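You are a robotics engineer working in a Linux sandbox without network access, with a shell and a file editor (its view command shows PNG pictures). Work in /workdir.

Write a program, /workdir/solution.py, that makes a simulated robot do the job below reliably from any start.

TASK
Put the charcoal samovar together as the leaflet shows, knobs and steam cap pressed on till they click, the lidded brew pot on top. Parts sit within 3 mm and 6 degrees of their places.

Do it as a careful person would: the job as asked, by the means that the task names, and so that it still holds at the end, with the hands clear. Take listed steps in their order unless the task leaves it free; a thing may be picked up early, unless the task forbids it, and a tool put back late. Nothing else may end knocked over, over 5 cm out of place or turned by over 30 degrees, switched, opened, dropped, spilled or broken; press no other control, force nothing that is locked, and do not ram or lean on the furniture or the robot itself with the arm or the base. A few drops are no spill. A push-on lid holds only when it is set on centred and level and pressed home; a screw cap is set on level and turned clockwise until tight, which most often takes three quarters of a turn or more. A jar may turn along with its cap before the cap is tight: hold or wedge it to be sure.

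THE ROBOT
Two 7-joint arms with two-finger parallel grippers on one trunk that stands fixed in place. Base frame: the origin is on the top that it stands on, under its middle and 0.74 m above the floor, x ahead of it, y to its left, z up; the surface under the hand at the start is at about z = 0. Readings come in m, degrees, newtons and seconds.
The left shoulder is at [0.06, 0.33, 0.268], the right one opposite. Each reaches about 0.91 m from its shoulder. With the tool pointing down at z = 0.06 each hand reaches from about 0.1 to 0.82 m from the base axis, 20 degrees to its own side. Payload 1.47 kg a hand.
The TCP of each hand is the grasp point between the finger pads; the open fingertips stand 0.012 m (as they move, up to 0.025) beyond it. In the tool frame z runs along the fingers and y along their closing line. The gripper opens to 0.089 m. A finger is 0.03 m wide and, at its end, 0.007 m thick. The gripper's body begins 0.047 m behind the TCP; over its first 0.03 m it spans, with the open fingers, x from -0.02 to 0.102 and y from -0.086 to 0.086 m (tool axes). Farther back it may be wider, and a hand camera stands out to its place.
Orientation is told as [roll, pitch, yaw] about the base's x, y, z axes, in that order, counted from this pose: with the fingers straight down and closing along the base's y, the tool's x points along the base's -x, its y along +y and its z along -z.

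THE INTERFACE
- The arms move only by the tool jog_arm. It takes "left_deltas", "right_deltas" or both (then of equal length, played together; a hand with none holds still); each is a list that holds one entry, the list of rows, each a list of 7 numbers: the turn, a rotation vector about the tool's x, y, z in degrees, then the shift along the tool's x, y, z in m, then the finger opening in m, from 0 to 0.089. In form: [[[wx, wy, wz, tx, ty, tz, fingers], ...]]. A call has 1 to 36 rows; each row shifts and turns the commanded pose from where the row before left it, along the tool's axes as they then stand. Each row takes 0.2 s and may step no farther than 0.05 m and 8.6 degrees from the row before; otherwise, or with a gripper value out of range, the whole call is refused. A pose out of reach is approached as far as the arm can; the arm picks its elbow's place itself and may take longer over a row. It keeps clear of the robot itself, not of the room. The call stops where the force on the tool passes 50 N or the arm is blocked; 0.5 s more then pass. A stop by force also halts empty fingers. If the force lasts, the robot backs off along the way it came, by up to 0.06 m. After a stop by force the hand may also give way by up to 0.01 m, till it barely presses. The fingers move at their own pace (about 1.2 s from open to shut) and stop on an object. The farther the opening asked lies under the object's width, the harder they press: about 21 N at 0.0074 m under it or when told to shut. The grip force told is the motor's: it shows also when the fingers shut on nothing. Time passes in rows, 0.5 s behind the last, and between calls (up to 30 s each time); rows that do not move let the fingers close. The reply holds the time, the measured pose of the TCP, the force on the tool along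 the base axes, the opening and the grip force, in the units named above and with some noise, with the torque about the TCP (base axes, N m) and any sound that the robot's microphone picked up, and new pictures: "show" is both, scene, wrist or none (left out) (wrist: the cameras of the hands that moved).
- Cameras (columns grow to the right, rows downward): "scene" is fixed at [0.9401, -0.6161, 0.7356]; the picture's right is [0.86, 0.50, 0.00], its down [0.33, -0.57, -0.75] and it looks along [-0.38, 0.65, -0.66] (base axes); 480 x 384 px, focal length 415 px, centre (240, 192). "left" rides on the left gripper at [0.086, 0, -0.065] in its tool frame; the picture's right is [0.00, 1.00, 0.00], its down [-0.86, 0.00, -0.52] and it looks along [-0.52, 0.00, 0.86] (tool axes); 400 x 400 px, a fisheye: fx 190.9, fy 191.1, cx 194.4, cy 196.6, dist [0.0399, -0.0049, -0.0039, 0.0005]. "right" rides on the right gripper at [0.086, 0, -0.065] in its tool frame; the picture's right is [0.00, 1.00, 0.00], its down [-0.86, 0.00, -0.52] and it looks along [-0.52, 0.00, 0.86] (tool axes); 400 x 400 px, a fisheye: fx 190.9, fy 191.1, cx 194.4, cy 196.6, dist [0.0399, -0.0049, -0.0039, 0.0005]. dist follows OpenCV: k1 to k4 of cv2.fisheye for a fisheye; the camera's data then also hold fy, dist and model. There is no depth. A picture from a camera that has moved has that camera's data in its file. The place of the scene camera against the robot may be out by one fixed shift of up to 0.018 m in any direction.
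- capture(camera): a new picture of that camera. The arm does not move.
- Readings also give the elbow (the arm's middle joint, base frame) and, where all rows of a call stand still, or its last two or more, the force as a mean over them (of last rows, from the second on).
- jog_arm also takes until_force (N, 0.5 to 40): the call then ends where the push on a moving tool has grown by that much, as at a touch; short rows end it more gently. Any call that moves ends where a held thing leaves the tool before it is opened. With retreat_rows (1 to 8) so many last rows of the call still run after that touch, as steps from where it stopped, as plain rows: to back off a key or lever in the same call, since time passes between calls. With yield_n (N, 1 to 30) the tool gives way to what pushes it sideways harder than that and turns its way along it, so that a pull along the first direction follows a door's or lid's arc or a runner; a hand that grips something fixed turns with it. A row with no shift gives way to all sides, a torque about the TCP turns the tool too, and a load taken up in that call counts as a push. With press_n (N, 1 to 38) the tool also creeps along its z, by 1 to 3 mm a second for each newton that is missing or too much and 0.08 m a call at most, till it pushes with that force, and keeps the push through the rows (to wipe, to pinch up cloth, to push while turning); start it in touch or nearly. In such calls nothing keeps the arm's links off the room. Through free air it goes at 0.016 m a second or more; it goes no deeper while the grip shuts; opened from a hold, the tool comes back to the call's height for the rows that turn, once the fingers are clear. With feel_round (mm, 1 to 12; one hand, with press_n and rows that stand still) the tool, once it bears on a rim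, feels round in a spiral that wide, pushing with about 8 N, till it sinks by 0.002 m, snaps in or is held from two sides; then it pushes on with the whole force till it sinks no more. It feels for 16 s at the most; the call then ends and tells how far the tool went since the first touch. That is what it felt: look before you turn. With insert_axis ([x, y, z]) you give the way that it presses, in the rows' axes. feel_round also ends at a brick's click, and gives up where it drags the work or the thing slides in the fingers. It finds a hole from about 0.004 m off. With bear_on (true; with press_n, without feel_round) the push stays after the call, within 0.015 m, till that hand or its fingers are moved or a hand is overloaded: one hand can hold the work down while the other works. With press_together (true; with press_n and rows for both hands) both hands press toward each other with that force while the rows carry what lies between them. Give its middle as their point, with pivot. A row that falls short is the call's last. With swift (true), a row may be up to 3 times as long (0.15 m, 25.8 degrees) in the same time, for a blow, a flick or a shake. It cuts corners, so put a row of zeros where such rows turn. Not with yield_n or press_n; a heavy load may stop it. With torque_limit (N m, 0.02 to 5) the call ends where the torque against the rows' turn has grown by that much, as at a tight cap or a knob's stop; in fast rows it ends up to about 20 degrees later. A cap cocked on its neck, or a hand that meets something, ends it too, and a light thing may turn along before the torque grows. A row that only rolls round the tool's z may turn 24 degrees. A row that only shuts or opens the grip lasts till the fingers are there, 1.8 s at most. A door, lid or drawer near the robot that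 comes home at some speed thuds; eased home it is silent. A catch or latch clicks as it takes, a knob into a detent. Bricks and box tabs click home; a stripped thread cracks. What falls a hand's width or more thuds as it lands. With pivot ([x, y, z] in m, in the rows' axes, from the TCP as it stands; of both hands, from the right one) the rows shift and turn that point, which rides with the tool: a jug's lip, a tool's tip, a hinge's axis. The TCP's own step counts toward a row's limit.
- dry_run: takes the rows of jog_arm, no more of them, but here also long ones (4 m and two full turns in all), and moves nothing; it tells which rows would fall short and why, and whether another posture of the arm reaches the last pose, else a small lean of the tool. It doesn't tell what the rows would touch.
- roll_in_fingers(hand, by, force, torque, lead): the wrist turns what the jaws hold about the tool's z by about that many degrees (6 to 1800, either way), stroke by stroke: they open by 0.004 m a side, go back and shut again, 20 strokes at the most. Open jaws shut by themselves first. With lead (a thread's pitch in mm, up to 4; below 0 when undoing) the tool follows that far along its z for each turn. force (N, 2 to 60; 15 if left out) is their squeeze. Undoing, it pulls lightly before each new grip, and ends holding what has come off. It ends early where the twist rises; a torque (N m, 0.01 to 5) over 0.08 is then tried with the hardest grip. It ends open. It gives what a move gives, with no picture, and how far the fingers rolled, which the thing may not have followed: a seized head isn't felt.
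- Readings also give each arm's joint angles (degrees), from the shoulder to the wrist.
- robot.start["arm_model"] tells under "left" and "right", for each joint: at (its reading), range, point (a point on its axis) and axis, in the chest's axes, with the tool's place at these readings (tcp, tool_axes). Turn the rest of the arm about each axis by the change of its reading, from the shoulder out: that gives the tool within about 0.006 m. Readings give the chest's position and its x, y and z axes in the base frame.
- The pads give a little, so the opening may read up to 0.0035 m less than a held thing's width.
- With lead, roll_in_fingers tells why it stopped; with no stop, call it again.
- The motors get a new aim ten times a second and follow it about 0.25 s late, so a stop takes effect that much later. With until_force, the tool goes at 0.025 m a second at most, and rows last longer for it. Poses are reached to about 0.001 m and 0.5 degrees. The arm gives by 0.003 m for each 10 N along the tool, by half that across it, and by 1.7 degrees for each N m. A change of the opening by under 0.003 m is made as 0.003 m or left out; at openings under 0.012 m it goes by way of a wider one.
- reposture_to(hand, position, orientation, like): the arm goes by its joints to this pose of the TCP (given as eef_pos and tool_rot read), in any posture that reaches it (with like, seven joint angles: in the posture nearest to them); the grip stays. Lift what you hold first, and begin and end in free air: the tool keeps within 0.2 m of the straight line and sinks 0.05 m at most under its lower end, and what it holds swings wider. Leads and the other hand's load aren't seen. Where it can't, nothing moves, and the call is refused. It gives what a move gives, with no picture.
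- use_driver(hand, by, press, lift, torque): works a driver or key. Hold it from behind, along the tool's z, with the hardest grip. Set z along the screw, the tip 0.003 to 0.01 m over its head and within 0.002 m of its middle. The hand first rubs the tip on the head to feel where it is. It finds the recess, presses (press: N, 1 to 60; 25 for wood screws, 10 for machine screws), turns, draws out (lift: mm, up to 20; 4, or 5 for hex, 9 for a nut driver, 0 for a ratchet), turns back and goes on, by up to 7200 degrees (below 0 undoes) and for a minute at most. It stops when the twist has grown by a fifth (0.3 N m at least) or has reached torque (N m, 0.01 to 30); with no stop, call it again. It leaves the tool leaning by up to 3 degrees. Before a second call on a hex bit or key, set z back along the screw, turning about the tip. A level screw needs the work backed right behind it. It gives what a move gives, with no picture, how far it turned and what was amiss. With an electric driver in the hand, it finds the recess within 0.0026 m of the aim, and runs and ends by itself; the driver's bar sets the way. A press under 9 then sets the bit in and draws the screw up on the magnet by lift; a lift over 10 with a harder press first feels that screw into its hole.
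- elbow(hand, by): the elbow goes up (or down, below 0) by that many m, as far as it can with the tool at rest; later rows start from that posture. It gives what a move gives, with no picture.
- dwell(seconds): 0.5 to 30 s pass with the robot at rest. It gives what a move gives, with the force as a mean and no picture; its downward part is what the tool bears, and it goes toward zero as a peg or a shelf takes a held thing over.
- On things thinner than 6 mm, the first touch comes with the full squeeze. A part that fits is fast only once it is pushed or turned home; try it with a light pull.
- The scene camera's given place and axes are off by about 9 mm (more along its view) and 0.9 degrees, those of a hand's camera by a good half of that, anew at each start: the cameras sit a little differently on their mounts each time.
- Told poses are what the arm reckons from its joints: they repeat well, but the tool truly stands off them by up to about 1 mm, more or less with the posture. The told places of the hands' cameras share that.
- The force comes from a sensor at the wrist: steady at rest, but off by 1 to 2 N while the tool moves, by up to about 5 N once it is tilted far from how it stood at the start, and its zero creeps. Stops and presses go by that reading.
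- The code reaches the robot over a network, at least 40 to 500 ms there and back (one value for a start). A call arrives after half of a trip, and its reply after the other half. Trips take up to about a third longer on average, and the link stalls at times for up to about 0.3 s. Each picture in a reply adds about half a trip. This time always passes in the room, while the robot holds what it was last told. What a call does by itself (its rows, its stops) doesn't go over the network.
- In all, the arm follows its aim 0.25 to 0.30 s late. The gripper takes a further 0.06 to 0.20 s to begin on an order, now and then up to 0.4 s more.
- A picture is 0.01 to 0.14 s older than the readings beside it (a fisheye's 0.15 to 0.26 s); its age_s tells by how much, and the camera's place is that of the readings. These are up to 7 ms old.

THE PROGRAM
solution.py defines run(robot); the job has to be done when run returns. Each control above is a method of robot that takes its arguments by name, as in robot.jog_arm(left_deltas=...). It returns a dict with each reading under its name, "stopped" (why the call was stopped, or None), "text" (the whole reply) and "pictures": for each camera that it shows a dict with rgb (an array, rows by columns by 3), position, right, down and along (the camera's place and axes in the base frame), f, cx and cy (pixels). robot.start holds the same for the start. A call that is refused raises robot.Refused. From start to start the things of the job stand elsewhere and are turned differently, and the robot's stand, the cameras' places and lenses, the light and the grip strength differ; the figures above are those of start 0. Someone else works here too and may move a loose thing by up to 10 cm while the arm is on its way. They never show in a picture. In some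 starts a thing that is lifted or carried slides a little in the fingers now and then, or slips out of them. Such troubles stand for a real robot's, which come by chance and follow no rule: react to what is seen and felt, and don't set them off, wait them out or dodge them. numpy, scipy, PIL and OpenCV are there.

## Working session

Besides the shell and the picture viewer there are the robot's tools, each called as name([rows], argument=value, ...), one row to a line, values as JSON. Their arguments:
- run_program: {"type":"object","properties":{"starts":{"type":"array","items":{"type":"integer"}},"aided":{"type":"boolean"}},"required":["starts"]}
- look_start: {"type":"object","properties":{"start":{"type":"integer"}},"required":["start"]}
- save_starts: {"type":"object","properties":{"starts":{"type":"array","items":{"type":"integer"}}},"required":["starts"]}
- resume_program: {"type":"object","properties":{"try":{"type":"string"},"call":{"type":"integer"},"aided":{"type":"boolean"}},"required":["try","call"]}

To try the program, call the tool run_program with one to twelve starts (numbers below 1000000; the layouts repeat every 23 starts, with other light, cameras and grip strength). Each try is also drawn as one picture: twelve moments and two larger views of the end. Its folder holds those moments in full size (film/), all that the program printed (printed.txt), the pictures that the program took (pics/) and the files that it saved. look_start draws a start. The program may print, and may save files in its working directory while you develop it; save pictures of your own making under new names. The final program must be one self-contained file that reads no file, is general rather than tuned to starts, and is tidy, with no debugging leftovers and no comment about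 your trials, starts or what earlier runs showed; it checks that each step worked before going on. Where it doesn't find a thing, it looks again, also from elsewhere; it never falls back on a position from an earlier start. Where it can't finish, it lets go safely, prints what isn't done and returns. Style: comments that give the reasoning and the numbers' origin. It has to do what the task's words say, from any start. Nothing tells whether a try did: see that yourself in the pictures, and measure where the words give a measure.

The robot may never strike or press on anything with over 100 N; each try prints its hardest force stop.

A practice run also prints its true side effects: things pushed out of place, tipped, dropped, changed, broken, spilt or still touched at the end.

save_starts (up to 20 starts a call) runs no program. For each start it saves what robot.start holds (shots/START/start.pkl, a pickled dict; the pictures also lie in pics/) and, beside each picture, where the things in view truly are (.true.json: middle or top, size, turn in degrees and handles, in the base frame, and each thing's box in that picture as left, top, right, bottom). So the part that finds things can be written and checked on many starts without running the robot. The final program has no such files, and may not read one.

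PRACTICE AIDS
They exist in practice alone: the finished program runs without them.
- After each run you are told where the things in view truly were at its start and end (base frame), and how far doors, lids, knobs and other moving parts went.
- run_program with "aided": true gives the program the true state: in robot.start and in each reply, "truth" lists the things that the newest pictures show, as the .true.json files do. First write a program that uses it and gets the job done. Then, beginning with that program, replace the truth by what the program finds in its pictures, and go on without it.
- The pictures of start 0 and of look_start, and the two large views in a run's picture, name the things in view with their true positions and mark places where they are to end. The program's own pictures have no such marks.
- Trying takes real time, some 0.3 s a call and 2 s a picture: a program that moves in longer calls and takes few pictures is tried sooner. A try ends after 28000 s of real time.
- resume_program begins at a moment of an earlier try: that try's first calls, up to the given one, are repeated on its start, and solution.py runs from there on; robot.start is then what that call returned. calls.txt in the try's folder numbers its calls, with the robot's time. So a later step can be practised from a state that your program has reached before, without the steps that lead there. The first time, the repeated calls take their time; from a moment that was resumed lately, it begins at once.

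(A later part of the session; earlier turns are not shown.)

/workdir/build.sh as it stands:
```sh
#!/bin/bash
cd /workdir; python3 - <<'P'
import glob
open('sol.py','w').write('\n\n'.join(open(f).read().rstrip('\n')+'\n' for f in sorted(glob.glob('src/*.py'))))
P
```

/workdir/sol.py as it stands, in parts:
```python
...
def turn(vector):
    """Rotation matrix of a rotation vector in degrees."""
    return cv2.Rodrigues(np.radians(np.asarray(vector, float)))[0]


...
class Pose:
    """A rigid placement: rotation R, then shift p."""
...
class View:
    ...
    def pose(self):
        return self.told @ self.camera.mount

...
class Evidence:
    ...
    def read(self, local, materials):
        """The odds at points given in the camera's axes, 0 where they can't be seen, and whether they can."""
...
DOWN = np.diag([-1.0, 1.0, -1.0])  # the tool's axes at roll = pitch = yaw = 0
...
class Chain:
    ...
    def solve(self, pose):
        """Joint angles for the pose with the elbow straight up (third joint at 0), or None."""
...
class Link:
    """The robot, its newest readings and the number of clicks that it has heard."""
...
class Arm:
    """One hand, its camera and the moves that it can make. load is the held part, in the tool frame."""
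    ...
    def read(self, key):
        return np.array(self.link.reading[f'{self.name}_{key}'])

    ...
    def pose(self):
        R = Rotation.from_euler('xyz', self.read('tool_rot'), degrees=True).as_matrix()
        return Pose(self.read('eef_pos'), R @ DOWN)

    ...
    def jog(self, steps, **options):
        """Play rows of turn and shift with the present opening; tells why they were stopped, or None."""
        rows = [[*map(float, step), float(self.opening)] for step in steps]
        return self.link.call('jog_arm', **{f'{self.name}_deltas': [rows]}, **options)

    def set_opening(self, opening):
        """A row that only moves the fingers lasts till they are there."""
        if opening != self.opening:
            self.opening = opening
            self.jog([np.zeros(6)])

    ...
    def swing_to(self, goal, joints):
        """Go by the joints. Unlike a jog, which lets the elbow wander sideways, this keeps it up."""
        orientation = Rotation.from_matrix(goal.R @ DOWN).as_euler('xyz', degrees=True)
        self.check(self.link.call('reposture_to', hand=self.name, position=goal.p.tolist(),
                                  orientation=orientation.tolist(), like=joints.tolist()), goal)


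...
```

```bash
cd /workdir && ls runs/ && ls runs/014* && head -150 runs/014_start11/printed.txt
```

```text
002_start1
004_start0
005_start13
006_start14
007_start14
008_start22
008_start5
008_start6
009_start11
010_start11
011_start16
011_start21
012_start0
012_start1
012_start13
012_start15
012_start19
012_start2
012_start3
012_start5
012_start7
012_start8
013_start11
014_start11
calls.txt
film
film.png
pics
printed.txt
solution.py
[  23    32s] calibrated left [ 1.7 -0.6  4.9] [-0.2 -0.7  0.4] [[0.66, 4961.4], [0.53, 929.57]] d[ 0.2 -1.4  0. ] yaw-0.7
[  46    72s] calibrated right [-1.1  0.5  6.1] [-0.4  0.3 -0.3] [[0.67, 5800.33], [0.64, 1096.62]] d[0.7 0.5 0. ] yaw0.2
[  46    72s]    samovar [583.3  58.4  81.5] tilt 0 yaw 92
[  46    72s]    leaflet [209.4 -51.4 132.5] tilt 0 yaw 99
[  46    72s]    holders and rails [ 527.7 -221.9   19.5] tilt 0 yaw 92
[  46    72s]    board [ 527.7 -221.9    5. ] tilt 0 yaw 92
[  46    72s]    board [542.1 315.9   5. ] tilt 0 yaw 87
[  46    72s]    ring lid [446.9 221.6  25. ] tilt 1 yaw 119
[  46    72s]    flue [ 511.7 -338.9   70.1] tilt 0 yaw 10
[  46    72s]    brew pot [601.5 277.9  35.8] tilt 1 yaw -17
[  46    72s]    crown [404.5 344.3  26.6] tilt 3 yaw -19
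[  46    72s]    pot lid [583.3 421.7  22.5] tilt 1 yaw 6
[  46    72s]    tap key [ 441.  -193.2   36.9] tilt 0 yaw -9
[  46    72s]    wooden grip [ 388.9 -113.2   18.6] tilt 87 yaw 35
[  46    72s]    wooden grip [ 504.8 -110.5   19.6] tilt 86 yaw 73
[  46    72s]    lid knob [ 683.4 -205.3    9.6] tilt 13 yaw -1
[  46    72s]    lid knob [618.8 -90.2  11.8] tilt 98 yaw 102
[  46    72s]    steam cap [ 606.5 -310.4   19.8] tilt 6 yaw -17
[  57   125s] examine wooden grip [ 504.5 -109.8   19.2] merit 0.71 d[0.5 0.2 0.2] yaw0.2 tilt 0.7 sam [[0.32, 545.29], [0.67, 114.22]]
[  57   125s] plan wooden grip seat left cost 0.6 lean 1 15 w 18.000000000000004 open 38 30 gcost 0.10
[  70   161s]   taken w 17.8 grip 26.0 hover d[-0.8 -0.3  0.2] yaw-0.9 tilt 0.7
[  74   171s]   load share 0.61 moved [-0.7  0.3  0.1] [-0.  -0.2  0. ] d[-0.6 -0.5  0. ] yaw0.0 tilt -0.1
[  74   171s]   track True [[0.67, 1199.82], [0.62, 248.39]] d[-1.5 -0.6  0. ] yaw-0.7
[  76   175s]   load share 0.65 moved [-0.6  0.1  0.4] [-0.  -0.1  0. ] d[-2.  -0.8 -1. ] yaw-0.4 tilt -0.3
[  76   175s]   track True [[0.59, 1119.26], [0.59, 245.77]] d[-1.9 -0.9  0. ] yaw-0.6
[  80   182s]     touch 3 short by [0.8 0.3 8.3] F [ 0.3 -0.8  0.8]
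[  81   184s]     touch 8 short by [-0.5  0.3  5.2] F [-0.5 -0.3  2.3]
[  92   204s]   track True [[0.61, 1646.92], [0.55, 287.84]] d[-1.5 -0.9  0. ] yaw-0.9
[  92   204s]   sits True [-0.2  0.4 -0.2] deg 0.8 d[-0.9 -0.6 -0.6] yaw-0.5 tilt 0.5
[  92   204s] DONE wooden grip attempt 0 cpu 29
[ 105   245s] examine wooden grip [ 388.3 -112.8   19. ] merit 0.63 d[0.3 0.2 0. ] yaw-0.4 tilt 0.6 sam [[0.18, 122.99], [0.46, 17.96]]
[ 105   245s] plan wooden grip seat left cost 0.7 lean 1 15 w 18.000000000000004 open 38 30 gcost 0.10
[ 120   279s]   taken w 17.8 grip 25.7 hover d[-1.4 -0.1  0. ] yaw-1.3 tilt 0.6
[ 123   287s]   load share 0.64 moved [0.  0.2 0.7] [-0.  -0.1  0. ] d[-1.4 -0.5 -1.1] yaw0.0 tilt -0.1
[ 123   287s]   track True [[0.68, 1282.22], [0.62, 246.57]] d[ 1.2 -0.6  0. ] yaw-0.8
[ 126   292s]   load share 0.52 moved [ 0.   0.2 -0.1] [-0.  -0.4 -0. ] d[-0.7 -0.6 -0.5] yaw-0.4 tilt -0.5
[ 126   292s]   track True [[0.63, 1166.8], [0.58, 241.36]] d[ 1.4 -1.3  0. ] yaw-0.9
[ 128   297s]     touch 3 short by [0.2 0.7 4.8] F [ 0.4 -0.3  1.1]
[ 139   316s]   track True [[0.56, 1559.15], [0.48, 275.3]] d[1.1 0.6 0. ] yaw-0.9
[ 139   316s]   sits True [-0.1 -0.8  0.4] deg 0.3 d[-0.9  1.  -0. ] yaw0.2 tilt 0.3
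[ 139   316s] DONE wooden grip attempt 0 cpu 32
[ 152   354s] examine tap key [ 440.5 -193.2   36.6] merit 0.58 d[ 0.5 -0.2 -0.4] yaw0.1 sam [[0.3, 271.11], [0.6, 32.1]]
[ 152   354s] plan tap key seat left cost 0.5 lean 0 0 w 31.8 open 52 44 gcost 0.50
[ 167   389s]   taken w 31.8 grip 26.4 hover d[ 0.1 -0.2 -0.4] yaw0.1
[ 171   401s]   load share 0.49 moved [-0.7  0.2  0.2] [ 0.1 -1.3 -0. ] d[ 0.2 -0.5  1. ] tilt 1.3/0 yaw0.1
[ 171   401s]   track True [[0.52, 872.26], [0.44, 199.74]] d[0.8 1.3 0. ] yaw-1.0
[ 174   408s]   load share 0.41 moved [-0.5  0.   0. ] [0.1 0.7 0. ] d[-1.1 -0.3 -0.4] tilt 0.7/1 yaw0.1
[ 174   408s]   track True [[0.52, 442.97], [0.48, 119.68]] d[-0.6  1.   0. ] yaw-0.8
[ 178   416s]     touch 3 short by [ 0.  -0.   4.8] F [ 0.1 -0.7  1.1]
[ 189   437s]   track True [[0.56, 1594.24], [0.48, 289.78]] d[-0.2  1.1  0. ] yaw-0.9
[ 189   437s]   sits True [ 0.3  0.6 -0.7] deg 2.5 d[-1.2 -0.5 -0.5] tilt 2.4/0 yaw-0.5
[ 189   437s] DONE tap key attempt 0 cpu 36
[ 197   454s] examine flue [ 511.8 -339.3   70. ] merit 0.71 d[ 0.8 -0.3  0. ] sam [[0.4, 47.0], [0.03, 3.43]]
[ 197   454s] plan flue seat right cost 0.3 lean 0 0 w 32.0 open 52 44 gcost 0.20
[ 210   477s]   taken w 30.7 grip 26.1 hover d[0.9 0.2 0. ]
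[ 213   486s]   load share 0.66 moved [-0.4  0.5  1.1] [ 0.4  0.3 -0. ] d[-0.9 -0.4 -1.1] tilt 0.3/0
[ 213   486s]   track True [[0.71, 1288.66], [0.55, 98.01]] d[0.5 0.  0. ] yaw0.0
[ 215   492s]   load share 0.40 moved [ 0.3 -0.2 -0.5] [-0.1 -0.4 -0. ] d[ 0.2 -0.6 -0.3] tilt 0.4/0
[ 215   492s]   track True [[0.67, 1218.13], [0.6, 122.42]] d[0.8 0.4 0. ] yaw0.0
[ 219   500s]     touch 3 short by [-0.1  0.3  4.1] F [ 0.5 -0.3  0.9]
[ 229   522s]   track True [[0.66, 2030.43], [0.55, 263.71]] d[0.8 0.7 0. ] yaw-0.0
[ 229   522s]   sits True [ 0.4  0.4 -0.1] deg 0.5 d[0.  0.1 0.3] tilt 0.5/0
[ 229   522s] DONE flue attempt 0 cpu 40
[ 249   582s] REFOUND [582.5  58.2  -0. ] [[0.55, 4107.82], [0.45, 402.51]] d[-0.1 -0.2 -0. ] yaw-0.7
[ 249   582s] examine ring lid [447.7 220.8  26. ] merit 0.65 d[-0.3 -0.2 -0. ] yaw-1.7 sam [[0.55, 4107.82], [0.45, 402.51]]
[ 249   582s] plan ring lid seat left cost 0.1 lean 0 0 w 43.2 open 63 55 gcost 0.00
[ 262   617s]   taken w 41.4 grip 25.6 hover d[ 0.1 -0.6 -0. ] yaw-1.3
[ 266   629s]   load share 0.71 moved [-0.6  0.6 -0.1] [-0.2 -0.3  0.6] d[-0.6  0.3 -0.1] tilt 0.7/1 yaw-1.3
[ 266   629s]   track True [[0.6, 906.77], [0.58, 65.37]] d[-0.6 -0.5 -0. ] yaw-0.9
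[ 268   632s]   load share 0.70 moved [ 0.3 -0.2 -0.1] [ 0.2 -0.1  0.3] d[-0.9 -0.2 -0.1] tilt 0.3/0 yaw-2.2
[ 268   632s]   track True [[0.61, 836.69], [0.54, 74.37]] d[-0.2 -0.6 -0. ] yaw-0.9
[ 271   642s]     touch 3 short by [ 0.  -0.4  5.1] F [-0.4 -0.4  0.5]
[ 285   668s]   track True [[0.54, 2989.38], [0.48, 537.15]] d[ 0.   0.3 -0. ] yaw-0.8
[ 285   668s]   sits True [-0.5  0.1  0.3] deg 1.1 d[-0.4  0.1  0.3] tilt 1.1/0 yaw-1.9
[ 285   668s] DONE ring lid attempt 0 cpu 53
[ 298   713s] examine steam cap [ 606.4 -310.6   18.8] merit 0.69 d[ 1.4  0.4 -0.2] sam [[0.25, 83.57], [0.26, 53.07]]
[ 298   713s] plan steam cap seat right cost 0.4 lean 0 0 w 16.8 open 37 29 gcost 0.10
[ 311   743s]   taken w 16.6 grip 26.5 hover d[ 1.3  1.1 -0.2]
[ 315   756s]   load share 0.70 moved [-0.7  0.2  1.7] [-0.  -9.7  0. ] d[-0.9  0.4 -2.2] tilt 9.4/1
[ 315   756s]   track True [[0.63, 1300.24], [0.6, 95.89]] d[ 0.7  0.1 -0. ] yaw0.0
[ 318   761s]   load share 0.57 moved [ 0.9  0.  -0.6] [0.  8.7 0. ] d[ 0.5 -0.3 -1.8] tilt 8.9/10
[ 318   761s]   track True [[0.64, 1209.78], [0.7, 109.9]] d[ 1.   0.3 -0. ] yaw0.0
[ 322   769s]     touch 3 short by [-0.6  0.1  4.6] F [ 0.5 -0.3  1.1]
[ 329   784s] HEARD snap
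[ 329   784s]     touch 3 short by [0.9 0.3 5.6] F [ 0.6 -0.1  0.5]
[ 330   786s] DONE steam cap attempt 0 cpu 59
[ 343   833s] examine lid knob [620.8 -89.9   9.5] merit 0.69 d[ 0.8  0.1 -1.5] tilt 1.9/0 sam [[0.42, 715.99], [0.51, 119.08]]
[ 343   833s] plan lid knob seat right cost 0.8 lean 11 10 w 19.6 open 40 32 gcost 0.40
[ 357   868s]   taken w 19.6 grip 26.2 hover d[ 0.7  0.5 -1.5] tilt 1.9/0
[ 361   881s]   load share 0.77 moved [-1.2 -0.3  0.5] [0.1 0.5 0. ] d[ 0.6  1.4 -1.4] tilt 0.6/2
[ 361   881s]   track True [[0.64, 1153.03], [0.56, 97.63]] d[ 0.8  0.8 -0. ] yaw-0.0
[ 363   885s]   load share 0.67 moved [-0.4 -0.1  0.1] [ 0.   0.5 -0. ] d[ 0.6  1.8 -1.7] tilt 0.7/1
[ 363   885s]   track True [[0.59, 821.06], [0.38, 50.27]] d[ 1.2  0.9 -0. ] yaw-0.1
[ 367   893s]     touch 3 short by [-0.2  0.2  4. ] F [0.5 0.9 0.8]
[ 377   912s]     touch 3 short by [0.6 0.4 5.3] F [ 0.8 -0.3  1. ]
[ 378   916s]     touch 15 short by [ 0.5  1.9 24.8] F [ 0.7 -0.3  2.4]
[ 379   922s] HEARD snap
Trying again: the right arm fell short.
Trying again: the right arm fell short.
[ 389   944s] examine lid knob [580.6  96.8 165.8] merit 0.46 d[ 0.6  0.8 -1.2] tilt 8.4/0 sam [[0.31, 3663.42], [0.37, 371.44]]
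[ 389   944s]   sits False [-1.5  1.9 -1.6] deg 8.4 d[ 0.6  0.8 -1.2] tilt 8.4/0
[ 389   944s] plan lid knob seat left cost 0.2 lean 8 0 w 19.6 open 40 32 gcost 0.11
[ 403   973s]   taken w 19.2 grip 26.1 hover d[-0.4  0.3 -1.2] tilt 8.4/0
[ 406   976s]   load share 0.27 moved [-0.4  0.  -0.5] [-0.  -0.1  0. ] d[-0.5 -4.7  1.1] tilt 0.1/23
[ 406   976s]   track False [[0.2, 1154.36], [0.29, 82.89]] d[ 1.2  0.9 -0. ] yaw-0.1
Trying again: the lid knob slipped out of the fingers.
[ 426  1036s] REFOUND [582.2  58.1  -0. ] [[0.38, 3597.22], [0.44, 395.57]] d[-0.4 -0.2 -0. ] yaw-0.6
[ 426  1036s] examine lid knob [562.2 186.1  15.5] merit 0.06 d[ -12.8   46.1 -127.5] tilt 91.8/64 sam [[0.38, 3597.22], [0.44, 395.57]]
[ 426  1036s] SOUGHT lid knob [ 725.5 -109.7   12.3]
[ 437  1090s] examine lid knob [ 742.6 -122.6    7.4] merit 0.00 d[60.6 82.4 -3.6] tilt 87.5/0 sam [[0.29, 70.96], [0.33, 12.72]]
[ 437  1090s] SOUGHT lid knob [613.1   2.8  11.5]
[ 449  1134s] examine lid knob [596.8   7.    9.2] merit 0.13 d[  21.8 -133.  -133.8] tilt 83.5/64 sam [[0.35, 2134.52], [0.5, 368.35]]
[ 449  1134s] SOUGHT lid knob [ 436.4 -287.7   20.2]
[ 462  1182s] examine lid knob [ 443.1 -296.    23.1] merit 0.13 d[-238.9  -91.    12.1] tilt 145.7/0 sam [[0.24, 61.87], [0.75, 9.42]]
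[ 462  1182s] SOUGHT lid knob [ 508.8 -514.    12.3]
Trying again: the lid knob is not where it seemed to be.
[ 474  1225s] examine lid knob [ 682.9 -205.     9.4] merit 0.70 d[ 0.9 -0.  -1.6] tilt 2.9/0 sam [[0.39, 109.25], [0.46, 56.96]]
[ 474  1225s] plan lid knob seat right cost 0.8 lean 7 10 w 19.6 open 40 32 gcost 0.40
[ 488  1260s]   taken w 19.2 grip 25.1 hover d[ 1.1  0.2 -1.6] tilt 2.9/0
[ 491  1273s]     touch 7 short by [ 2.2 -0.3 11.6] F [ 0.5 -0.5  1.7]
Trying again: the right hand met something on its way.
[ 495  1285s]   load share 0.61 moved [-1.9 -0.1 -0.7] [ 0.  -1.6  0. ] d[ 1.1  0.  -1.9] tilt 1.5/7
[ 499  1294s]     touch 3 short by [ 0.4 -0.5  7.2] F [ 0.6 -0.5  2.2]
[ 514  1351s] examine lid knob [ 529.5 -142.3   18.9] merit 0.77 d[ 0.5 -0.3 -2.1] tilt 0.1/0 sam [[0.33, 438.04], [0.42, 89.78]]
[ 514  1351s] plan lid knob seat left cost 0.1 lean 0 0 w 19.6 open 40 32 gcost 0.00
[ 527  1390s]   taken w 19.6 grip 26.2 hover d[-0.1 -0.9 -2.1] tilt 0.1/0
[ 531  1402s]   load share 0.36 moved [-0.3  0.1 -0.9] [-0.   0.3  0. ] d[-0.3 -0.1 -1. ] tilt 0.4/6
[ 531  1402s]   track False [[0.15, 817.43], [0.12, 112.56]] d[-0.4 -7.2 -4. ] tilt 0.0/5 yaw-0.6
[ 532  1407s] HEARD thud, thud
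[ 538  1418s] REFOUND [584.1  54.2   0. ] [[0.48, 3896.76], [0.51, 440.99]] d[0.4 0.3 0. ] yaw0.1
[ 541  1429s]   load share 0.20 moved [-0.5  0.  -0.7] [-0.   0.1  0. ] d[ 0.1 -1.3 -0.3] tilt 0.3/6
[ 541  1429s]   track True [[0.51, 841.75], [0.44, 111.14]] d[-0.6 -0.1  0. ] yaw-0.4
[ 543  1433s]   load share 0.25 moved [-0.4  0.  -0.5] [-0.  -0.3  0. ] d[ 0.4 -0.8 -0.7] tilt 0.5/6
[ 543  1433s]   track True [[0.44, 811.84], [0.44, 46.55]] d[-0.6 -0.2  0. ] yaw-0.8
Trying again: the lid knob met no seat.
[ 551  1456s]   load share 0.62 moved [-0.8  0.2  1.1] [-0.1 -9.9  0. ] d[-1.7  0.5 -1.7] tilt 10.0/6
[ 555  1464s]     touch 3 short by [-0.4  0.1 20. ] F [0.5 0.4 1.1]
[ 570  1518s] examine lid knob [513.  232.3  32.9] merit 0.46 d[-1.   0.3 -1.1] tilt 6.3/0 sam [[0.3, 628.65], [0.3, 139.56]]
[ 570  1518s] plan lid knob seat left cost 0.2 lean 6 0 w 19.6 open 40 32 gcost 0.00
[ 581  1550s]   taken w 19.2 grip 26.1 hover d[-0.9  0.2 -1.1] tilt 6.3/0
[ 585  1563s]   load share 0.32 moved [-0.8 -0.  -1.4] [ 0.  -0.2 -0. ] d[ 0.  -0.6  0.1] tilt 0.5/6
[ 585  1563s]   track True [[0.44, 801.02], [0.4, 111.52]] d[-0.8 -0.4  0. ] yaw-0.6
[ 588  1568s]   load share 0.34 moved [0.4 0.  0.7] [-0.   0.8 -0. ] d[ 0.4 -0.6 -0.7] tilt 0.7/6
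[ 588  1568s]   track True [[0.45, 775.12], [0.56, 68.96]] d[-0.7  0.3  0. ] yaw-0.9
Trying again: the lid knob met no seat.
[ 596  1591s]   load share 0.59 moved [-2.2 -0.1  0.6] [  0.  -10.6  -0. ] d[-0.3 -0.6 -1.3] tilt 10.4/6
[ 600  1598s]     touch 3 short by [-0.5 -0.  23.3] F [0.3 0.3 1.4]
[ 622  1666s] REFOUND [583.   54.4  -0. ] [[0.45, 3609.76], [0.46, 397.71]] d[-0.7 -0.1 -0. ] yaw-0.9
[ 622  1666s] examine lid knob [505.9 238.8  24.5] merit 0.31 d[-2.1  0.8 -9.5] tilt 24.9/0 sam [[0.45, 3609.76], [0.46, 397.71]]
[ 622  1666s] SOUGHT lid knob [446.  286.4  24.5]
```

```bash
cd /workdir && sed -n 1,140p runs/014_start11/calls.txt | cut -c1-200
```

```text
1 3.2 s reposture_to
2 5.3 s reposture_to
3 5.6 s capture
4 8.3 s reposture_to
5 8.6 s capture
6 10.6 s reposture_to
7 10.8 s capture
8 12.7 s reposture_to
9 12.9 s capture
10 15.6 s reposture_to
11 15.9 s capture
12 17.9 s reposture_to
13 18.1 s capture
14 21.9 s reposture_to
15 22.3 s capture
16 24.6 s reposture_to
17 24.9 s capture
18 27.1 s reposture_to
19 27.4 s capture
20 29.7 s reposture_to
21 29.9 s capture
22 32.4 s reposture_to
23 32.6 s capture
24 40.7 s reposture_to
25 44.1 s reposture_to
26 44.4 s capture
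27 46.8 s reposture_to
28 47.1 s capture
29 49.7 s reposture_to
30 49.9 s capture
31 51.9 s reposture_to
32 52.2 s capture
33 54.0 s reposture_to
34 54.4 s capture
35 57.3 s reposture_to
36 57.6 s capture
37 61.2 s reposture_to
38 61.5 s capture
39 63.8 s reposture_to
40 64.1 s capture
41 66.4 s reposture_to
42 66.7 s capture
43 69.4 s reposture_to
44 69.7 s capture
45 72.5 s reposture_to
46 72.7 s capture
47 92.1 s reposture_to
48 97.1 s jog_arm
49 97.3 s capture
50 102.5 s jog_arm
51 105.5 s reposture_to
52 110.5 s jog_arm
53 110.8 s capture
54 116.0 s jog_arm
55 119.7 s reposture_to
56 124.8 s jog_arm
57 125.0 s capture
58 131.5 s jog_arm
59 136.0 s reposture_to
60 138.0 s jog_arm
61 141.2 s reposture_to
62 148.2 s jog_arm
63 148.4 s capture
64 149.8 s jog_arm
65 151.0 s jog_arm
66 152.2 s jog_arm
67 155.6 s jog_arm
68 156.9 s jog_arm
69 158.7 s jog_arm
70 160.6 s jog_arm
71 167.7 s jog_arm
72 169.4 s reposture_to
73 171.1 s jog_arm
74 171.3 s capture
75 174.7 s jog_arm
76 175.0 s capture
77 176.8 s jog_arm
78 178.0 s jog_arm
79 179.3 s jog_arm
80 181.9 s jog_arm
81 183.9 s jog_arm
82 185.2 s jog_arm
83 187.4 s jog_arm
84 188.9 s jog_arm
85 191.2 s jog_arm
86 194.8 s reposture_to
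87 196.8 s jog_arm
88 197.2 s capture
89 199.3 s jog_arm
90 201.9 s reposture_to
91 203.9 s jog_arm
92 204.2 s capture
93 207.0 s jog_arm
94 209.7 s reposture_to
95 213.1 s reposture_to
96 217.2 s jog_arm
97 217.5 s capture
98 222.8 s jog_arm
99 226.1 s reposture_to
100 231.2 s jog_arm
101 231.4 s capture
102 236.6 s jog_arm
103 239.6 s reposture_to
104 244.7 s jog_arm
105 244.9 s capture
106 251.2 s jog_arm
107 254.3 s reposture_to
108 256.4 s jog_arm
109 259.0 s reposture_to
110 263.9 s jog_arm
111 264.3 s capture
112 265.6 s jog_arm
113 267.0 s jog_arm
114 268.2 s jog_arm
115 271.7 s jog_arm
116 272.9 s jog_arm
117 274.1 s jog_arm
118 275.3 s jog_arm
119 277.0 s jog_arm
120 278.8 s jog_arm
121 284.9 s jog_arm
122 286.9 s reposture_to
123 287.2 s capture
124 289.1 s jog_arm
125 291.9 s jog_arm
126 292.4 s capture
127 294.1 s jog_arm
128 297.2 s jog_arm
129 298.7 s jog_arm
130 300.9 s jog_arm
131 302.4 s jog_arm
132 304.2 s jog_arm
133 306.1 s reposture_to
134 308.2 s jog_arm
135 308.5 s capture
136 310.7 s jog_arm
137 313.6 s reposture_to
138 315.6 s jog_arm
139 315.9 s capture
140 318.6 s jog_arm
```

```bash
cd /workdir && sed -n 370,384p runs/014_start11/calls.txt; sed -n 322,331p runs/014_start11/calls.txt; ls runs/010_start11 runs/013_start11; grep -n -i -B3 -A6 "snap" runs/010_start11/printed.txt | cut -c1-260 | head -120
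```

```text
370 899.0 s jog_arm
371 900.7 s jog_arm
372 903.4 s reposture_to
373 905.4 s jog_arm
374 906.6 s jog_arm
375 907.9 s jog_arm
376 909.1 s jog_arm
377 912.3 s jog_arm
378 916.3 s jog_arm
379 922.4 s jog_arm
380 924.4 s jog_arm
381 927.5 s jog_arm
382 929.9 s jog_arm
383 932.6 s reposture_to
384 935.9 s reposture_to
322 768.7 s jog_arm
323 770.1 s jog_arm
324 772.3 s jog_arm
325 774.9 s jog_arm
326 776.4 s jog_arm
327 779.2 s reposture_to
328 781.3 s jog_arm
329 784.5 s jog_arm
330 786.3 s jog_arm
331 788.2 s jog_arm
runs/010_start11:
calls.txt
film
film.png
pics
printed.txt
shots.pkl
solution.py

runs/013_start11:
calls.txt
film
film.png
pics
printed.txt
solution.py
71-   truth steam cap [ -1.46  38.36 166.  ] 24.0 0
72-  tip touch [ -0.26  39.66 199.9 ] F [ 0.4 -0.1  0.6] w 0.0 20.1  much as was asked; the commanded pose n []
73-  tip press 20 [  1.14  38.76 199.1 ] F [-3.6 -4.3 19.9] w 0.0 20.3  []
74:  tip press 37 [  2.14  38.46 198.3 ] F [-10.1  -9.4  37.2] w 0.0 20.4  ['heard: snap']
75-[(array([ -0.46,  39.36, 165.  ]), 0)]
76-black lid knob [0.682, -0.205, 0.011] 169.0 strain 0.01
77-  shut [-241.06 -188.94   35.8 ] F [-0.2  0.2  2.7] w 19.2 26.2  []
78-  lift [-241.56 -189.34   84.2 ] F [ 0.6  0.  -0.1] w 19.2 25.8  []
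79-  over [ 40.14  -0.54 208.8 ] F [ 0.6 -0.1  0. ] w 19.2 26.3  []
80-   truth [ 39.54  -0.64 184.  ] 80.0 0
--
88-   truth black lid knob [ 41.54   0.36 168.  ] 80.0 0
89-  tip touch [ 41.14  -1.34 203.  ] F [ 0.4 -0.2  0.8] w 0.0 20.9  much as was asked; the commanded pose n []
90-  tip press 20 [ 42.44  -2.64 202.4 ] F [-2.3 -4.3 19.7] w 0.0 21.5  []
91:  tip press 37 [ 44.84  -2.14 201.5 ] F [-7.1 -6.2 36.2] w 0.0 20.3  ['heard: snap']
92-[(array([ 40.54,   1.36, 167.  ]), 0), (array([-126.46, -127.64,   11.  ]), 0)]
93-black lid knob [0.62, -0.09, 0.011] -157.0 strain 0.01
94-  shut [-126.06 -127.14   35.6 ] F [-0.2 -0.5  3.1] w 19.6 26.0  []
95-  lift [-126.56 -127.14   84.8 ] F [ 0.6 -0.2 -0.1] w 19.6 26.0  []
96-  over [-40.06   0.46 208.5 ] F [ 0.5 -0.1 -0.1] w 19.2 25.5  []
97-   truth [ 40.54   1.36 167.  ] 80.0 0
--
100-  press 6 [-39.66  -0.24 193.5 ] F [-1.6 -1.6  5.8] w 19.2 25.5  []
101-  press 12 [-39.06  -0.84 193.  ] F [-2.2 -2.4 11.4] w 19.2 25.4  []
102-  press 20 [-38.26  -1.94 190.  ] F [-2.  -2.7 17.3] w 19.2 26.1  []
103:  press 35 [-37.56  -1.84 181.8 ] F [-10.3  -8.   35.7] w 19.2 25.7  ['heard: snap']
104-  open [-37.86  -1.74 181.7 ] F [ 0.6 -0.2  0. ] w 31.4 0.0  []
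105-   truth charcoal samovar [  4.54 -28.64  75.  ] 9.0 0
106-   truth black lid knob [ 40.54   0.36 167.  ] 80.0 0
107-   truth black lid knob [-39.46  -1.64 167.  ] -245.0 0
108-  tip touch [-39.76  -0.74 201.9 ] F [ 0.4 -0.1  0.9] w 0.0 21.2  much as was asked; the commanded pose n []
109-  tip press 20 [-38.96  -1.44 201.7 ] F [-6.6 -6.3 19.9] w 0.0 19.9  []
```

```bash
cd /workdir && grep -n -i "press" tmp/aided_assembly.py; tail -30 runs/014_start11/printed.txt | cut -c1-250; ls tmp | head -100
```

```text
27:    def once(a,name,k,width,tip,yaws,goal,goalyaw,period,press,show=True,H=.3,dx=0):
60:        for f in press:
61:            a.follow([a.aim],rest=6,press_n=f); say(a,f'press {f}')
67:        if max(press)>30:
69:            for f in (20,37): a.follow([a.aim],rest=8,press_n=f); say(a,f'tip press {f}')
70:            a.follow([a.aim.shifted([0,0,.04])],step=.01); r=e.snap(a,'pressed '+name)
[ 633  1707s] examine lid knob [450.7 279.3  24.1] merit 0.35 d[ 1.7 -3.7 -9.9] tilt 8.0/0 sam [[0.28, 133.36], [0.51, 18.08]]
[ 633  1707s] SOUGHT lid knob [558.8 116.1  12.3]
[ 645  1753s] examine lid knob [565.9 110.6  10.1] merit 0.12 d[  57.9 -127.4  -23.9] tilt 92.2/0 sam [[0.32, 1971.6], [0.35, 592.13]]
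[ 645  1753s] SOUGHT lid knob [468.6 250.2  21.4]
[ 665  1825s] REFOUND [582.8  54.5  -0. ] [[0.45, 3618.68], [0.45, 395.26]] d[-0.9  0.  -0. ] yaw-1.0
[ 665  1825s] examine lid knob [465.7 248.2  19.8] merit 0.24 d[ 16.7 -34.8 -14.2] tilt 89.9/0 sam [[0.45, 3618.68], [0.45, 395.26]]
[ 665  1825s] SOUGHT lid knob [529.8  72.9  10.3]
Trying again: the lid knob is not where it seemed to be.
[ 676  1866s] examine lid knob [531.2  55.6   9.6] merit 0.27 d[  23.2 -182.4  -24.4] tilt 87.6/0 sam [[0.28, 1455.72], [0.3, 418.38]]
[ 676  1866s] SOUGHT lid knob [452.4 290.4  21.1]
[ 688  1910s] examine lid knob [448.7 280.6  23. ] merit 0.29 d[ -0.3  -2.4 -11. ] tilt 27.6/0 sam [[0.28, 123.94], [0.48, 19.29]]
[ 688  1910s] SOUGHT lid knob [505.3 231.6  23.1]
[ 708  1985s] REFOUND [582.8  54.5  -0. ] [[0.44, 3616.71], [0.42, 394.95]] d[-0.9  0.1 -0. ] yaw-0.7
[ 708  1985s] examine lid knob [502.  237.3  25.2] merit 0.32 d[-6.  -0.7 -8.8] tilt 112.6/0 sam [[0.44, 3616.71], [0.42, 394.95]]
[ 708  1985s] SOUGHT lid knob [570.  108.1   9.9]
[ 719  2027s] examine lid knob [573.7 107.6   9.9] merit 0.12 d[  65.7 -130.4  -24.1] tilt 79.0/0 sam [[0.27, 1395.54], [0.36, 528.59]]
[ 719  2027s] SOUGHT lid knob [ 730.9 -355.1    9.1]
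Trying again: the lid knob is not where it seemed to be.
[ 732  2075s] examine lid knob [ 753.7 -349.9    9.3] merit 0.00 d[ 245.7 -587.9  -24.7] tilt 84.3/0 sam [[0.0, 0.0], [0.0, 0.0]]
[ 732  2075s] SOUGHT lid knob [ 686.  -555.1   10.8]
[ 744  2117s] examine lid knob [ 697.6 -570.4   10.1] merit 0.00 d[ 189.6 -808.4  -23.9] tilt 172.0/0 sam [[0.0, 0.0], [0.0, 0.0]]
[ 744  2117s] SOUGHT lid knob [ 467.8 -309.6   21. ]
[ 756  2159s] examine lid knob [ 445.8 -296.    16.2] merit 0.05 d[ -62.2 -534.   -17.8] sam [[0.39, 31.94], [0.71, 6.75]]
[ 756  2159s] SOUGHT lid knob [460.3 188.6  13.3]
[ 776  2236s] REFOUND [582.9  54.5   0. ] [[0.45, 3627.25], [0.44, 393.58]] d[-1.   0.1  0. ] yaw-0.8
[ 776  2236s] examine lid knob [463.3 190.8  10.2] merit 0.00 d[-44.7 -47.2 -23.8] tilt 83.8/0 sam [[0.45, 3627.25], [0.44, 393.58]]
[ 776  2236s] SOUGHT lid knob [450.8 287.5  25.1]
Trying again: the lid knob is not where it seemed to be.
Giving up: the lid knob could not be put in its place. Not in place: lid knob, lid knob, crown, brew pot, pot lid
[ 777  2245s] END pictures 169 cpu 155
M.pkl
a.png
aided_assembly.py
b.png
c1.py
c10.py
c2.py
c3.py
c4.py
c5.py
c6.py
c7.py
c8.py
c9.py
clusters.txt
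col.npy
collect.py
d1.py
dd.py
ds.py
ed.py
found.pkl
g008.pkl
g008b.pkl
harness.py
k1.py
k2.py
k3.py
lg.py
list.py
m009.pkl
m_parts.py
m_sam.py
mounts.pkl
mounts2.pkl
noroute11.pkl
ortho.py
p1.py
p2.py
par.pkl
pt.py
pt_a.txt
pt_b.txt
q1.py
q2.py
q3.py
q4.py
r010.pkl
s1.py
s2.py
s3.py
sam.pkl
sheet.py
src_v0
t1.py
t2.py
t3.py
t4.py
t5.py
t6.py
t7.py
t8.py
t9.py
v1.py
v2.py
v3.py
v4.py
v5.py
v6.py
v7.py
```

```bash
cd /workdir && ./build.sh && cat sol.py > solution.py && cat >> solution.py <<'E'

def run(robot):
    link = Link(robot)
    arm = Arm(link, 'right')
    np.set_printoptions(precision=1, suppress=True, linewidth=200)
    def say(tag):
        r = link.reading
        print(tag, 't', round(r['t'], 1), arm.pose.p * 1e3, 'F', arm.read('ft_force'), arm.read('joint angles'), r.get('heard'), r['stopped'])
    def go(p):
        goal = Pose(p, turn(Z * 180) @ DOWN)
        arm.swing_to(goal, arm.chain.solve(goal))
    arm.set_opening(0)
    for x, y in ((0.66, 0.0),):
        go([x, y - 0.08, 0.22]); go([x, y - 0.08, 0.08])
        for force in (3, 15, 28, 40):
            arm.jog([np.r_[0, 0, 0, 0, 0, 0.002 if force == 3 else 0.001]] * (35 if force == 3 else 25), until_force=force); say(f'until {force}')
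            if force == 28: print(link.reading['text'])
        for f in (10, 20, 30, 38):
            arm.jog([np.zeros(6)] * 4, press_n=f); say(f'press {f}')
        print(link.reading['text'])
        arm.jog([np.zeros(6)] * 2); say('rest')
        arm.jog([np.r_[0, 0, 0, 0, 0, -0.005]] * 4); say('up 20')
        for k in range(8):
            arm.jog([np.r_[0, 0, 0, 0, 0, 0.004]] + [np.zeros(6)] * 2); say('down 4')
        arm.jog([np.r_[0, 0, 0, 0, 0, -0.008]] * 4); say('up 32')
        arm.jog([np.r_[0, 0, 0, 0, 0, -0.03]] * 2); say('up 60')
        for step, n in ((0.05, 3), (-0.05, 3), (0.02, 3), (-0.02, 3)):
            arm.jog([np.r_[0, 0, 0, 0, 0, -step]] * n); say(f'rows {step} x{n}')
            arm.jog([np.zeros(6)]); say('  rest')
E
```

```text
(no output)
```

run_program(starts=[0], aided=true)

```text
start 0: the program ran to its end; ended at 58 s after 31 calls; force stops 1, the hardest at 54 N; side effects: none; picture: runs/015_start0/film.png
truly, at the start (base frame, m): charcoal samovar middle [0.453, 0.02, 0.075], turned -123.0 degrees; copper flue middle [0.606, -0.314, 0.07], turned 4.0 degrees; ring lid middle [0.46, 0.259, 0.026], turned 89.0 degrees; tap key middle [0.574, -0.394, 0.037], turned 97.0 degrees; wooden grip middle [0.564, -0.259, 0.019], turned -47.0 degrees; wooden grip middle [0.48, -0.22, 0.019], turned -1.0 degrees; samovar crown middle [0.554, 0.363, 0.027], turned 83.0 degrees; little brew pot middle [0.67, 0.244, 0.036], turned -33.0 degrees; brew pot lid middle [0.663, 0.377, 0.023], turned 161.0 degrees; black lid knob middle [0.705, -0.214, 0.009], turned -91.0 degrees; black lid knob middle [0.434, -0.327, 0.021], turned 120.0 degrees; steam cap middle [0.611, -0.362, 0.019], turned 179.0 degrees; samovar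 leaflet middle [0.2, -0.03, 0.133], turned 92.0 degrees
truly, at the end (base frame, m): charcoal samovar middle [0.453, 0.02, 0.075], turned -123.0 degrees; copper flue middle [0.606, -0.314, 0.07], turned 4.0 degrees; ring lid middle [0.46, 0.259, 0.026], turned 89.0 degrees; tap key middle [0.574, -0.394, 0.037], turned 97.0 degrees; wooden grip middle [0.564, -0.259, 0.019], turned -47.0 degrees; wooden grip middle [0.48, -0.22, 0.019], turned -1.0 degrees; samovar crown middle [0.554, 0.363, 0.027], turned 83.0 degrees; little brew pot middle [0.67, 0.244, 0.036], turned -33.0 degrees; brew pot lid middle [0.663, 0.377, 0.023], turned 161.0 degrees; black lid knob middle [0.705, -0.214, 0.009], turned -91.0 degrees; black lid knob middle [0.434, -0.327, 0.021], turned 120.0 degrees; steam cap middle [0.611, -0.362, 0.019], turned 179.0 degrees; polishing board middle [0.546, -0.29, 0.015], turned 98.0 degrees; samovar leaflet middle [0.2, -0.03, 0.133], turned 92.0 degrees; drying board middle [0.539, 0.309, 0.005], turned 89.0 degrees
th: 0.0
right_gripper_force: 16.7
right_joint angles: [22.8, 49.9, -0.3, 77.7, 0.5, 52.6, 22.1]
right_elbow: [0.298, -0.2302, 0.4169]
right joints allow a turn about the tool's z of: [170.0, -220.0]
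chest position: [-0.0003, -0.0, 0.2679]
chest axes: [[1.0, 0.0, 0.0008], [0.0, 1.0, -0.0001], [-0.0008, 0.0001, 1.0]]
rest t 32.9 [662.  -79.4  22.9] F [-19.8  -8.3  37.9] [22.8 49.9 -0.3 77.7  0.5 52.6 22.1] None None
up 20 t 34.4 [662.2 -79.3  23. ] F [ 0.3 -0.6  6.3] [22.9 49.7 -0.4 78.   0.4 52.1 22.2] None None
down 4 t 35.6 [662.2 -79.3  22.9] F [-3.8 -1.3 12.2] [22.8 49.8 -0.3 77.9  0.4 52.3 22.2] None None
down 4 t 36.9 [662.3 -79.3  22.9] F [-6.8 -3.7 18.6] [22.8 49.9 -0.3 77.7  0.4 52.5 22.2] None None
down 4 t 38.1 [662.3 -79.3  22.9] F [-11.2  -5.6  25.3] [22.8 49.9 -0.3 77.6  0.4 52.6 22.2] None None
down 4 t 39.4 [662.3 -79.3  22.9] F [-16.4  -6.7  32.1] [22.8 50.  -0.3 77.5  0.4 52.6 22.2] None None
down 4 t 40.6 [662.3 -79.2  22.8] F [-19.8  -8.9  38.5] [22.8 50.  -0.3 77.5  0.4 52.7 22.2] None None
down 4 t 41.6 [662.  -79.4  23. ] F [-2.1 -1.2  4.4] [22.8 50.  -0.3 77.3  0.3 53.  22.3] None stopped in row 2 (right hand): the force on the tool passed its limit at 54 N (the readings are from after the stop); the commanded pose is now the measured one
down 4 t 42.9 [662.3 -79.3  22.9] F [-5.5 -2.5 10.6] [22.8 50.  -0.3 77.5  0.4 52.7 22.3] None None
down 4 t 44.1 [662.6 -78.9  22.7] F [-9.1 -4.  17. ] [22.8 50.1 -0.3 77.3  0.3 52.8 22.2] None None
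up 32 t 45.6 [662.1 -79.1  46. ] F [ 0.1 -0.1  0. ] [22.8 47.7 -0.3 77.5  0.3 54.9 22.3] None None
up 60 t 46.8 [662.1 -79.2 105.6] F [ 0.3  0.2 -0.4] [22.8 43.  -0.3 75.3  0.2 61.8 22.4] None None
rows 0.05 x3 t 48.8 [663.  -79.3 255.2] F [ 0.2 -0.1  0. ] [22.7 40.1 -0.2 55.6  0.1 84.4 22.4] None None
  rest t 50.4 [663.1 -79.4 256.1] F [0. 0. 0.] [22.7 40.1 -0.2 55.4  0.1 84.6 22.4] None None
rows -0.05 x3 t 52.4 [663.  -79.  107.3] F [ 0.2 -0.1 -0.1] [22.6 43.1  0.  74.9  0.  62.1 22.5] None None
  rest t 54.0 [663.  -79.5 106. ] F [ 0.   0.  -0.1] [22.6 43.2  0.  75.   0.  62.  22.5] None None
rows 0.02 x3 t 55.3 [663.1 -79.2 167. ] F [ 0.2 -0.1  0. ] [22.5 40.1  0.1 70.   0.  69.9 22.5] None None
  rest t 56.1 [662.7 -79.4 166.5] F [ 0.2 -0.2 -0.2] [22.5 40.1  0.1 70.1  0.  69.9 22.5] None None
rows -0.02 x3 t 57.4 [662.8 -79.5 106.7] F [ 0.5 -0.3  0.2] [22.5 43.   0.1 75.2 -0.1 61.8 22.5] None None
  rest t 58.2 [662.2 -79.7 105.9] F [ 0.1 -0.1  0. ] [22.5 43.   0.1 75.3 -0.1 61.8 22.5] None None
```

```bash
cd /workdir; grep -E "^(until|press|rest)|stopped" runs/015_start0/printed.txt | cut -c1-330; sed -n 3,12p runs/015_start0/printed.txt | cut -c1-300
```

```text
until 3 t 14.0 [660.1 -79.9  23. ] F [ 0.1 -0.4  0.4] [22.9 49.4 -0.5 78.5  0.5 52.2 22.2] None stopped in row 31 (right hand): the force on the tool changed by as much as was asked; the commanded pose now lies on the row's line, as far along as the tool got
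until 15 t 16.8 [660.5 -79.7  23. ] F [ 0.  -0.3  0.7] [22.9 49.5 -0.5 78.3  0.5 52.3 22.2] None stopped in row 11 (right hand): the force on the tool changed by as much as was asked; the commanded pose now lies on the row's line, as far along as the tool got
until 28 t 20.9 [660.5 -79.8  22.9] F [-0.6 -0.5  1.1] [22.9 49.5 -0.4 78.2  0.4 52.4 22.3] None stopped in row 17 (right hand): the force on the tool changed by as much as was asked; the commanded pose now lies on the row's line, as far along as the tool got
stopped in row 17 (right hand): the force on the tool changed by as much as was asked; the commanded pose now lies on the row's line, as far along as the tool got
until 40 t 26.1 [660.4 -79.8  22.9] F [-1.5 -0.7  2.9] [22.9 49.5 -0.4 78.3  0.4 52.4 22.3] None stopped in row 23 (right hand): the force on the tool changed by as much as was asked; the commanded pose now lies on the row's line, as far along as the tool got
press 10 t 27.5 [660.6 -79.8  22.9] F [-3.6 -1.6  9.9] [22.8 49.5 -0.4 78.3  0.5 52.3 22.2] None None
press 20 t 29.0 [660.6 -79.8  22.9] F [-11.2  -4.7  21.4] [22.8 49.6 -0.4 78.2  0.5 52.4 22.2] None None
press 30 t 30.4 [661.4 -79.5  22.8] F [-16.9  -7.3  30.8] [22.8 49.7 -0.4 77.9  0.4 52.5 22.2] None None
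press 38 t 31.9 [662.  -79.4  22.9] F [-19.6  -8.3  37.9] [22.8 49.9 -0.3 77.7  0.5 52.6 22.1] None None
rest t 32.9 [662.  -79.4  22.9] F [-19.8  -8.3  37.9] [22.8 49.9 -0.3 77.7  0.5 52.6 22.1] None None
down 4 t 41.6 [662.  -79.4  23. ] F [-2.1 -1.2  4.4] [22.8 50.  -0.3 77.3  0.3 53.  22.3] None stopped in row 2 (right hand): the force on the tool passed its limit at 54 N (the readings are from after the stop); the commanded pose is now the measured one
until 28 t 20.9 [660.5 -79.8  22.9] F [-0.6 -0.5  1.1] [22.9 49.5 -0.4 78.2  0.4 52.4 22.3] None stopped in row 17 (right hand): the force on the tool changed by as much as was asked; the commanded pose now lies on the row's line, as far along as the tool got
t: 20.9
left_eef_pos: [0.3784, 0.1007, 0.4007]
left_tool_rot: [0.0, 0.0, 0.0]
left_ft_force: [0.0, 0.2, 0.0]
left_wrist_torque: [-0.04, -0.01, 0.0]
left_grip_width: 0.0888
left_gripper_force: 0.1
left_joint angles: [38.0, -14.9, -1.9, 104.0, -0.5, 90.9, -143.8]
left_elbow: [0.0409, 0.3471, 0.5648]
```

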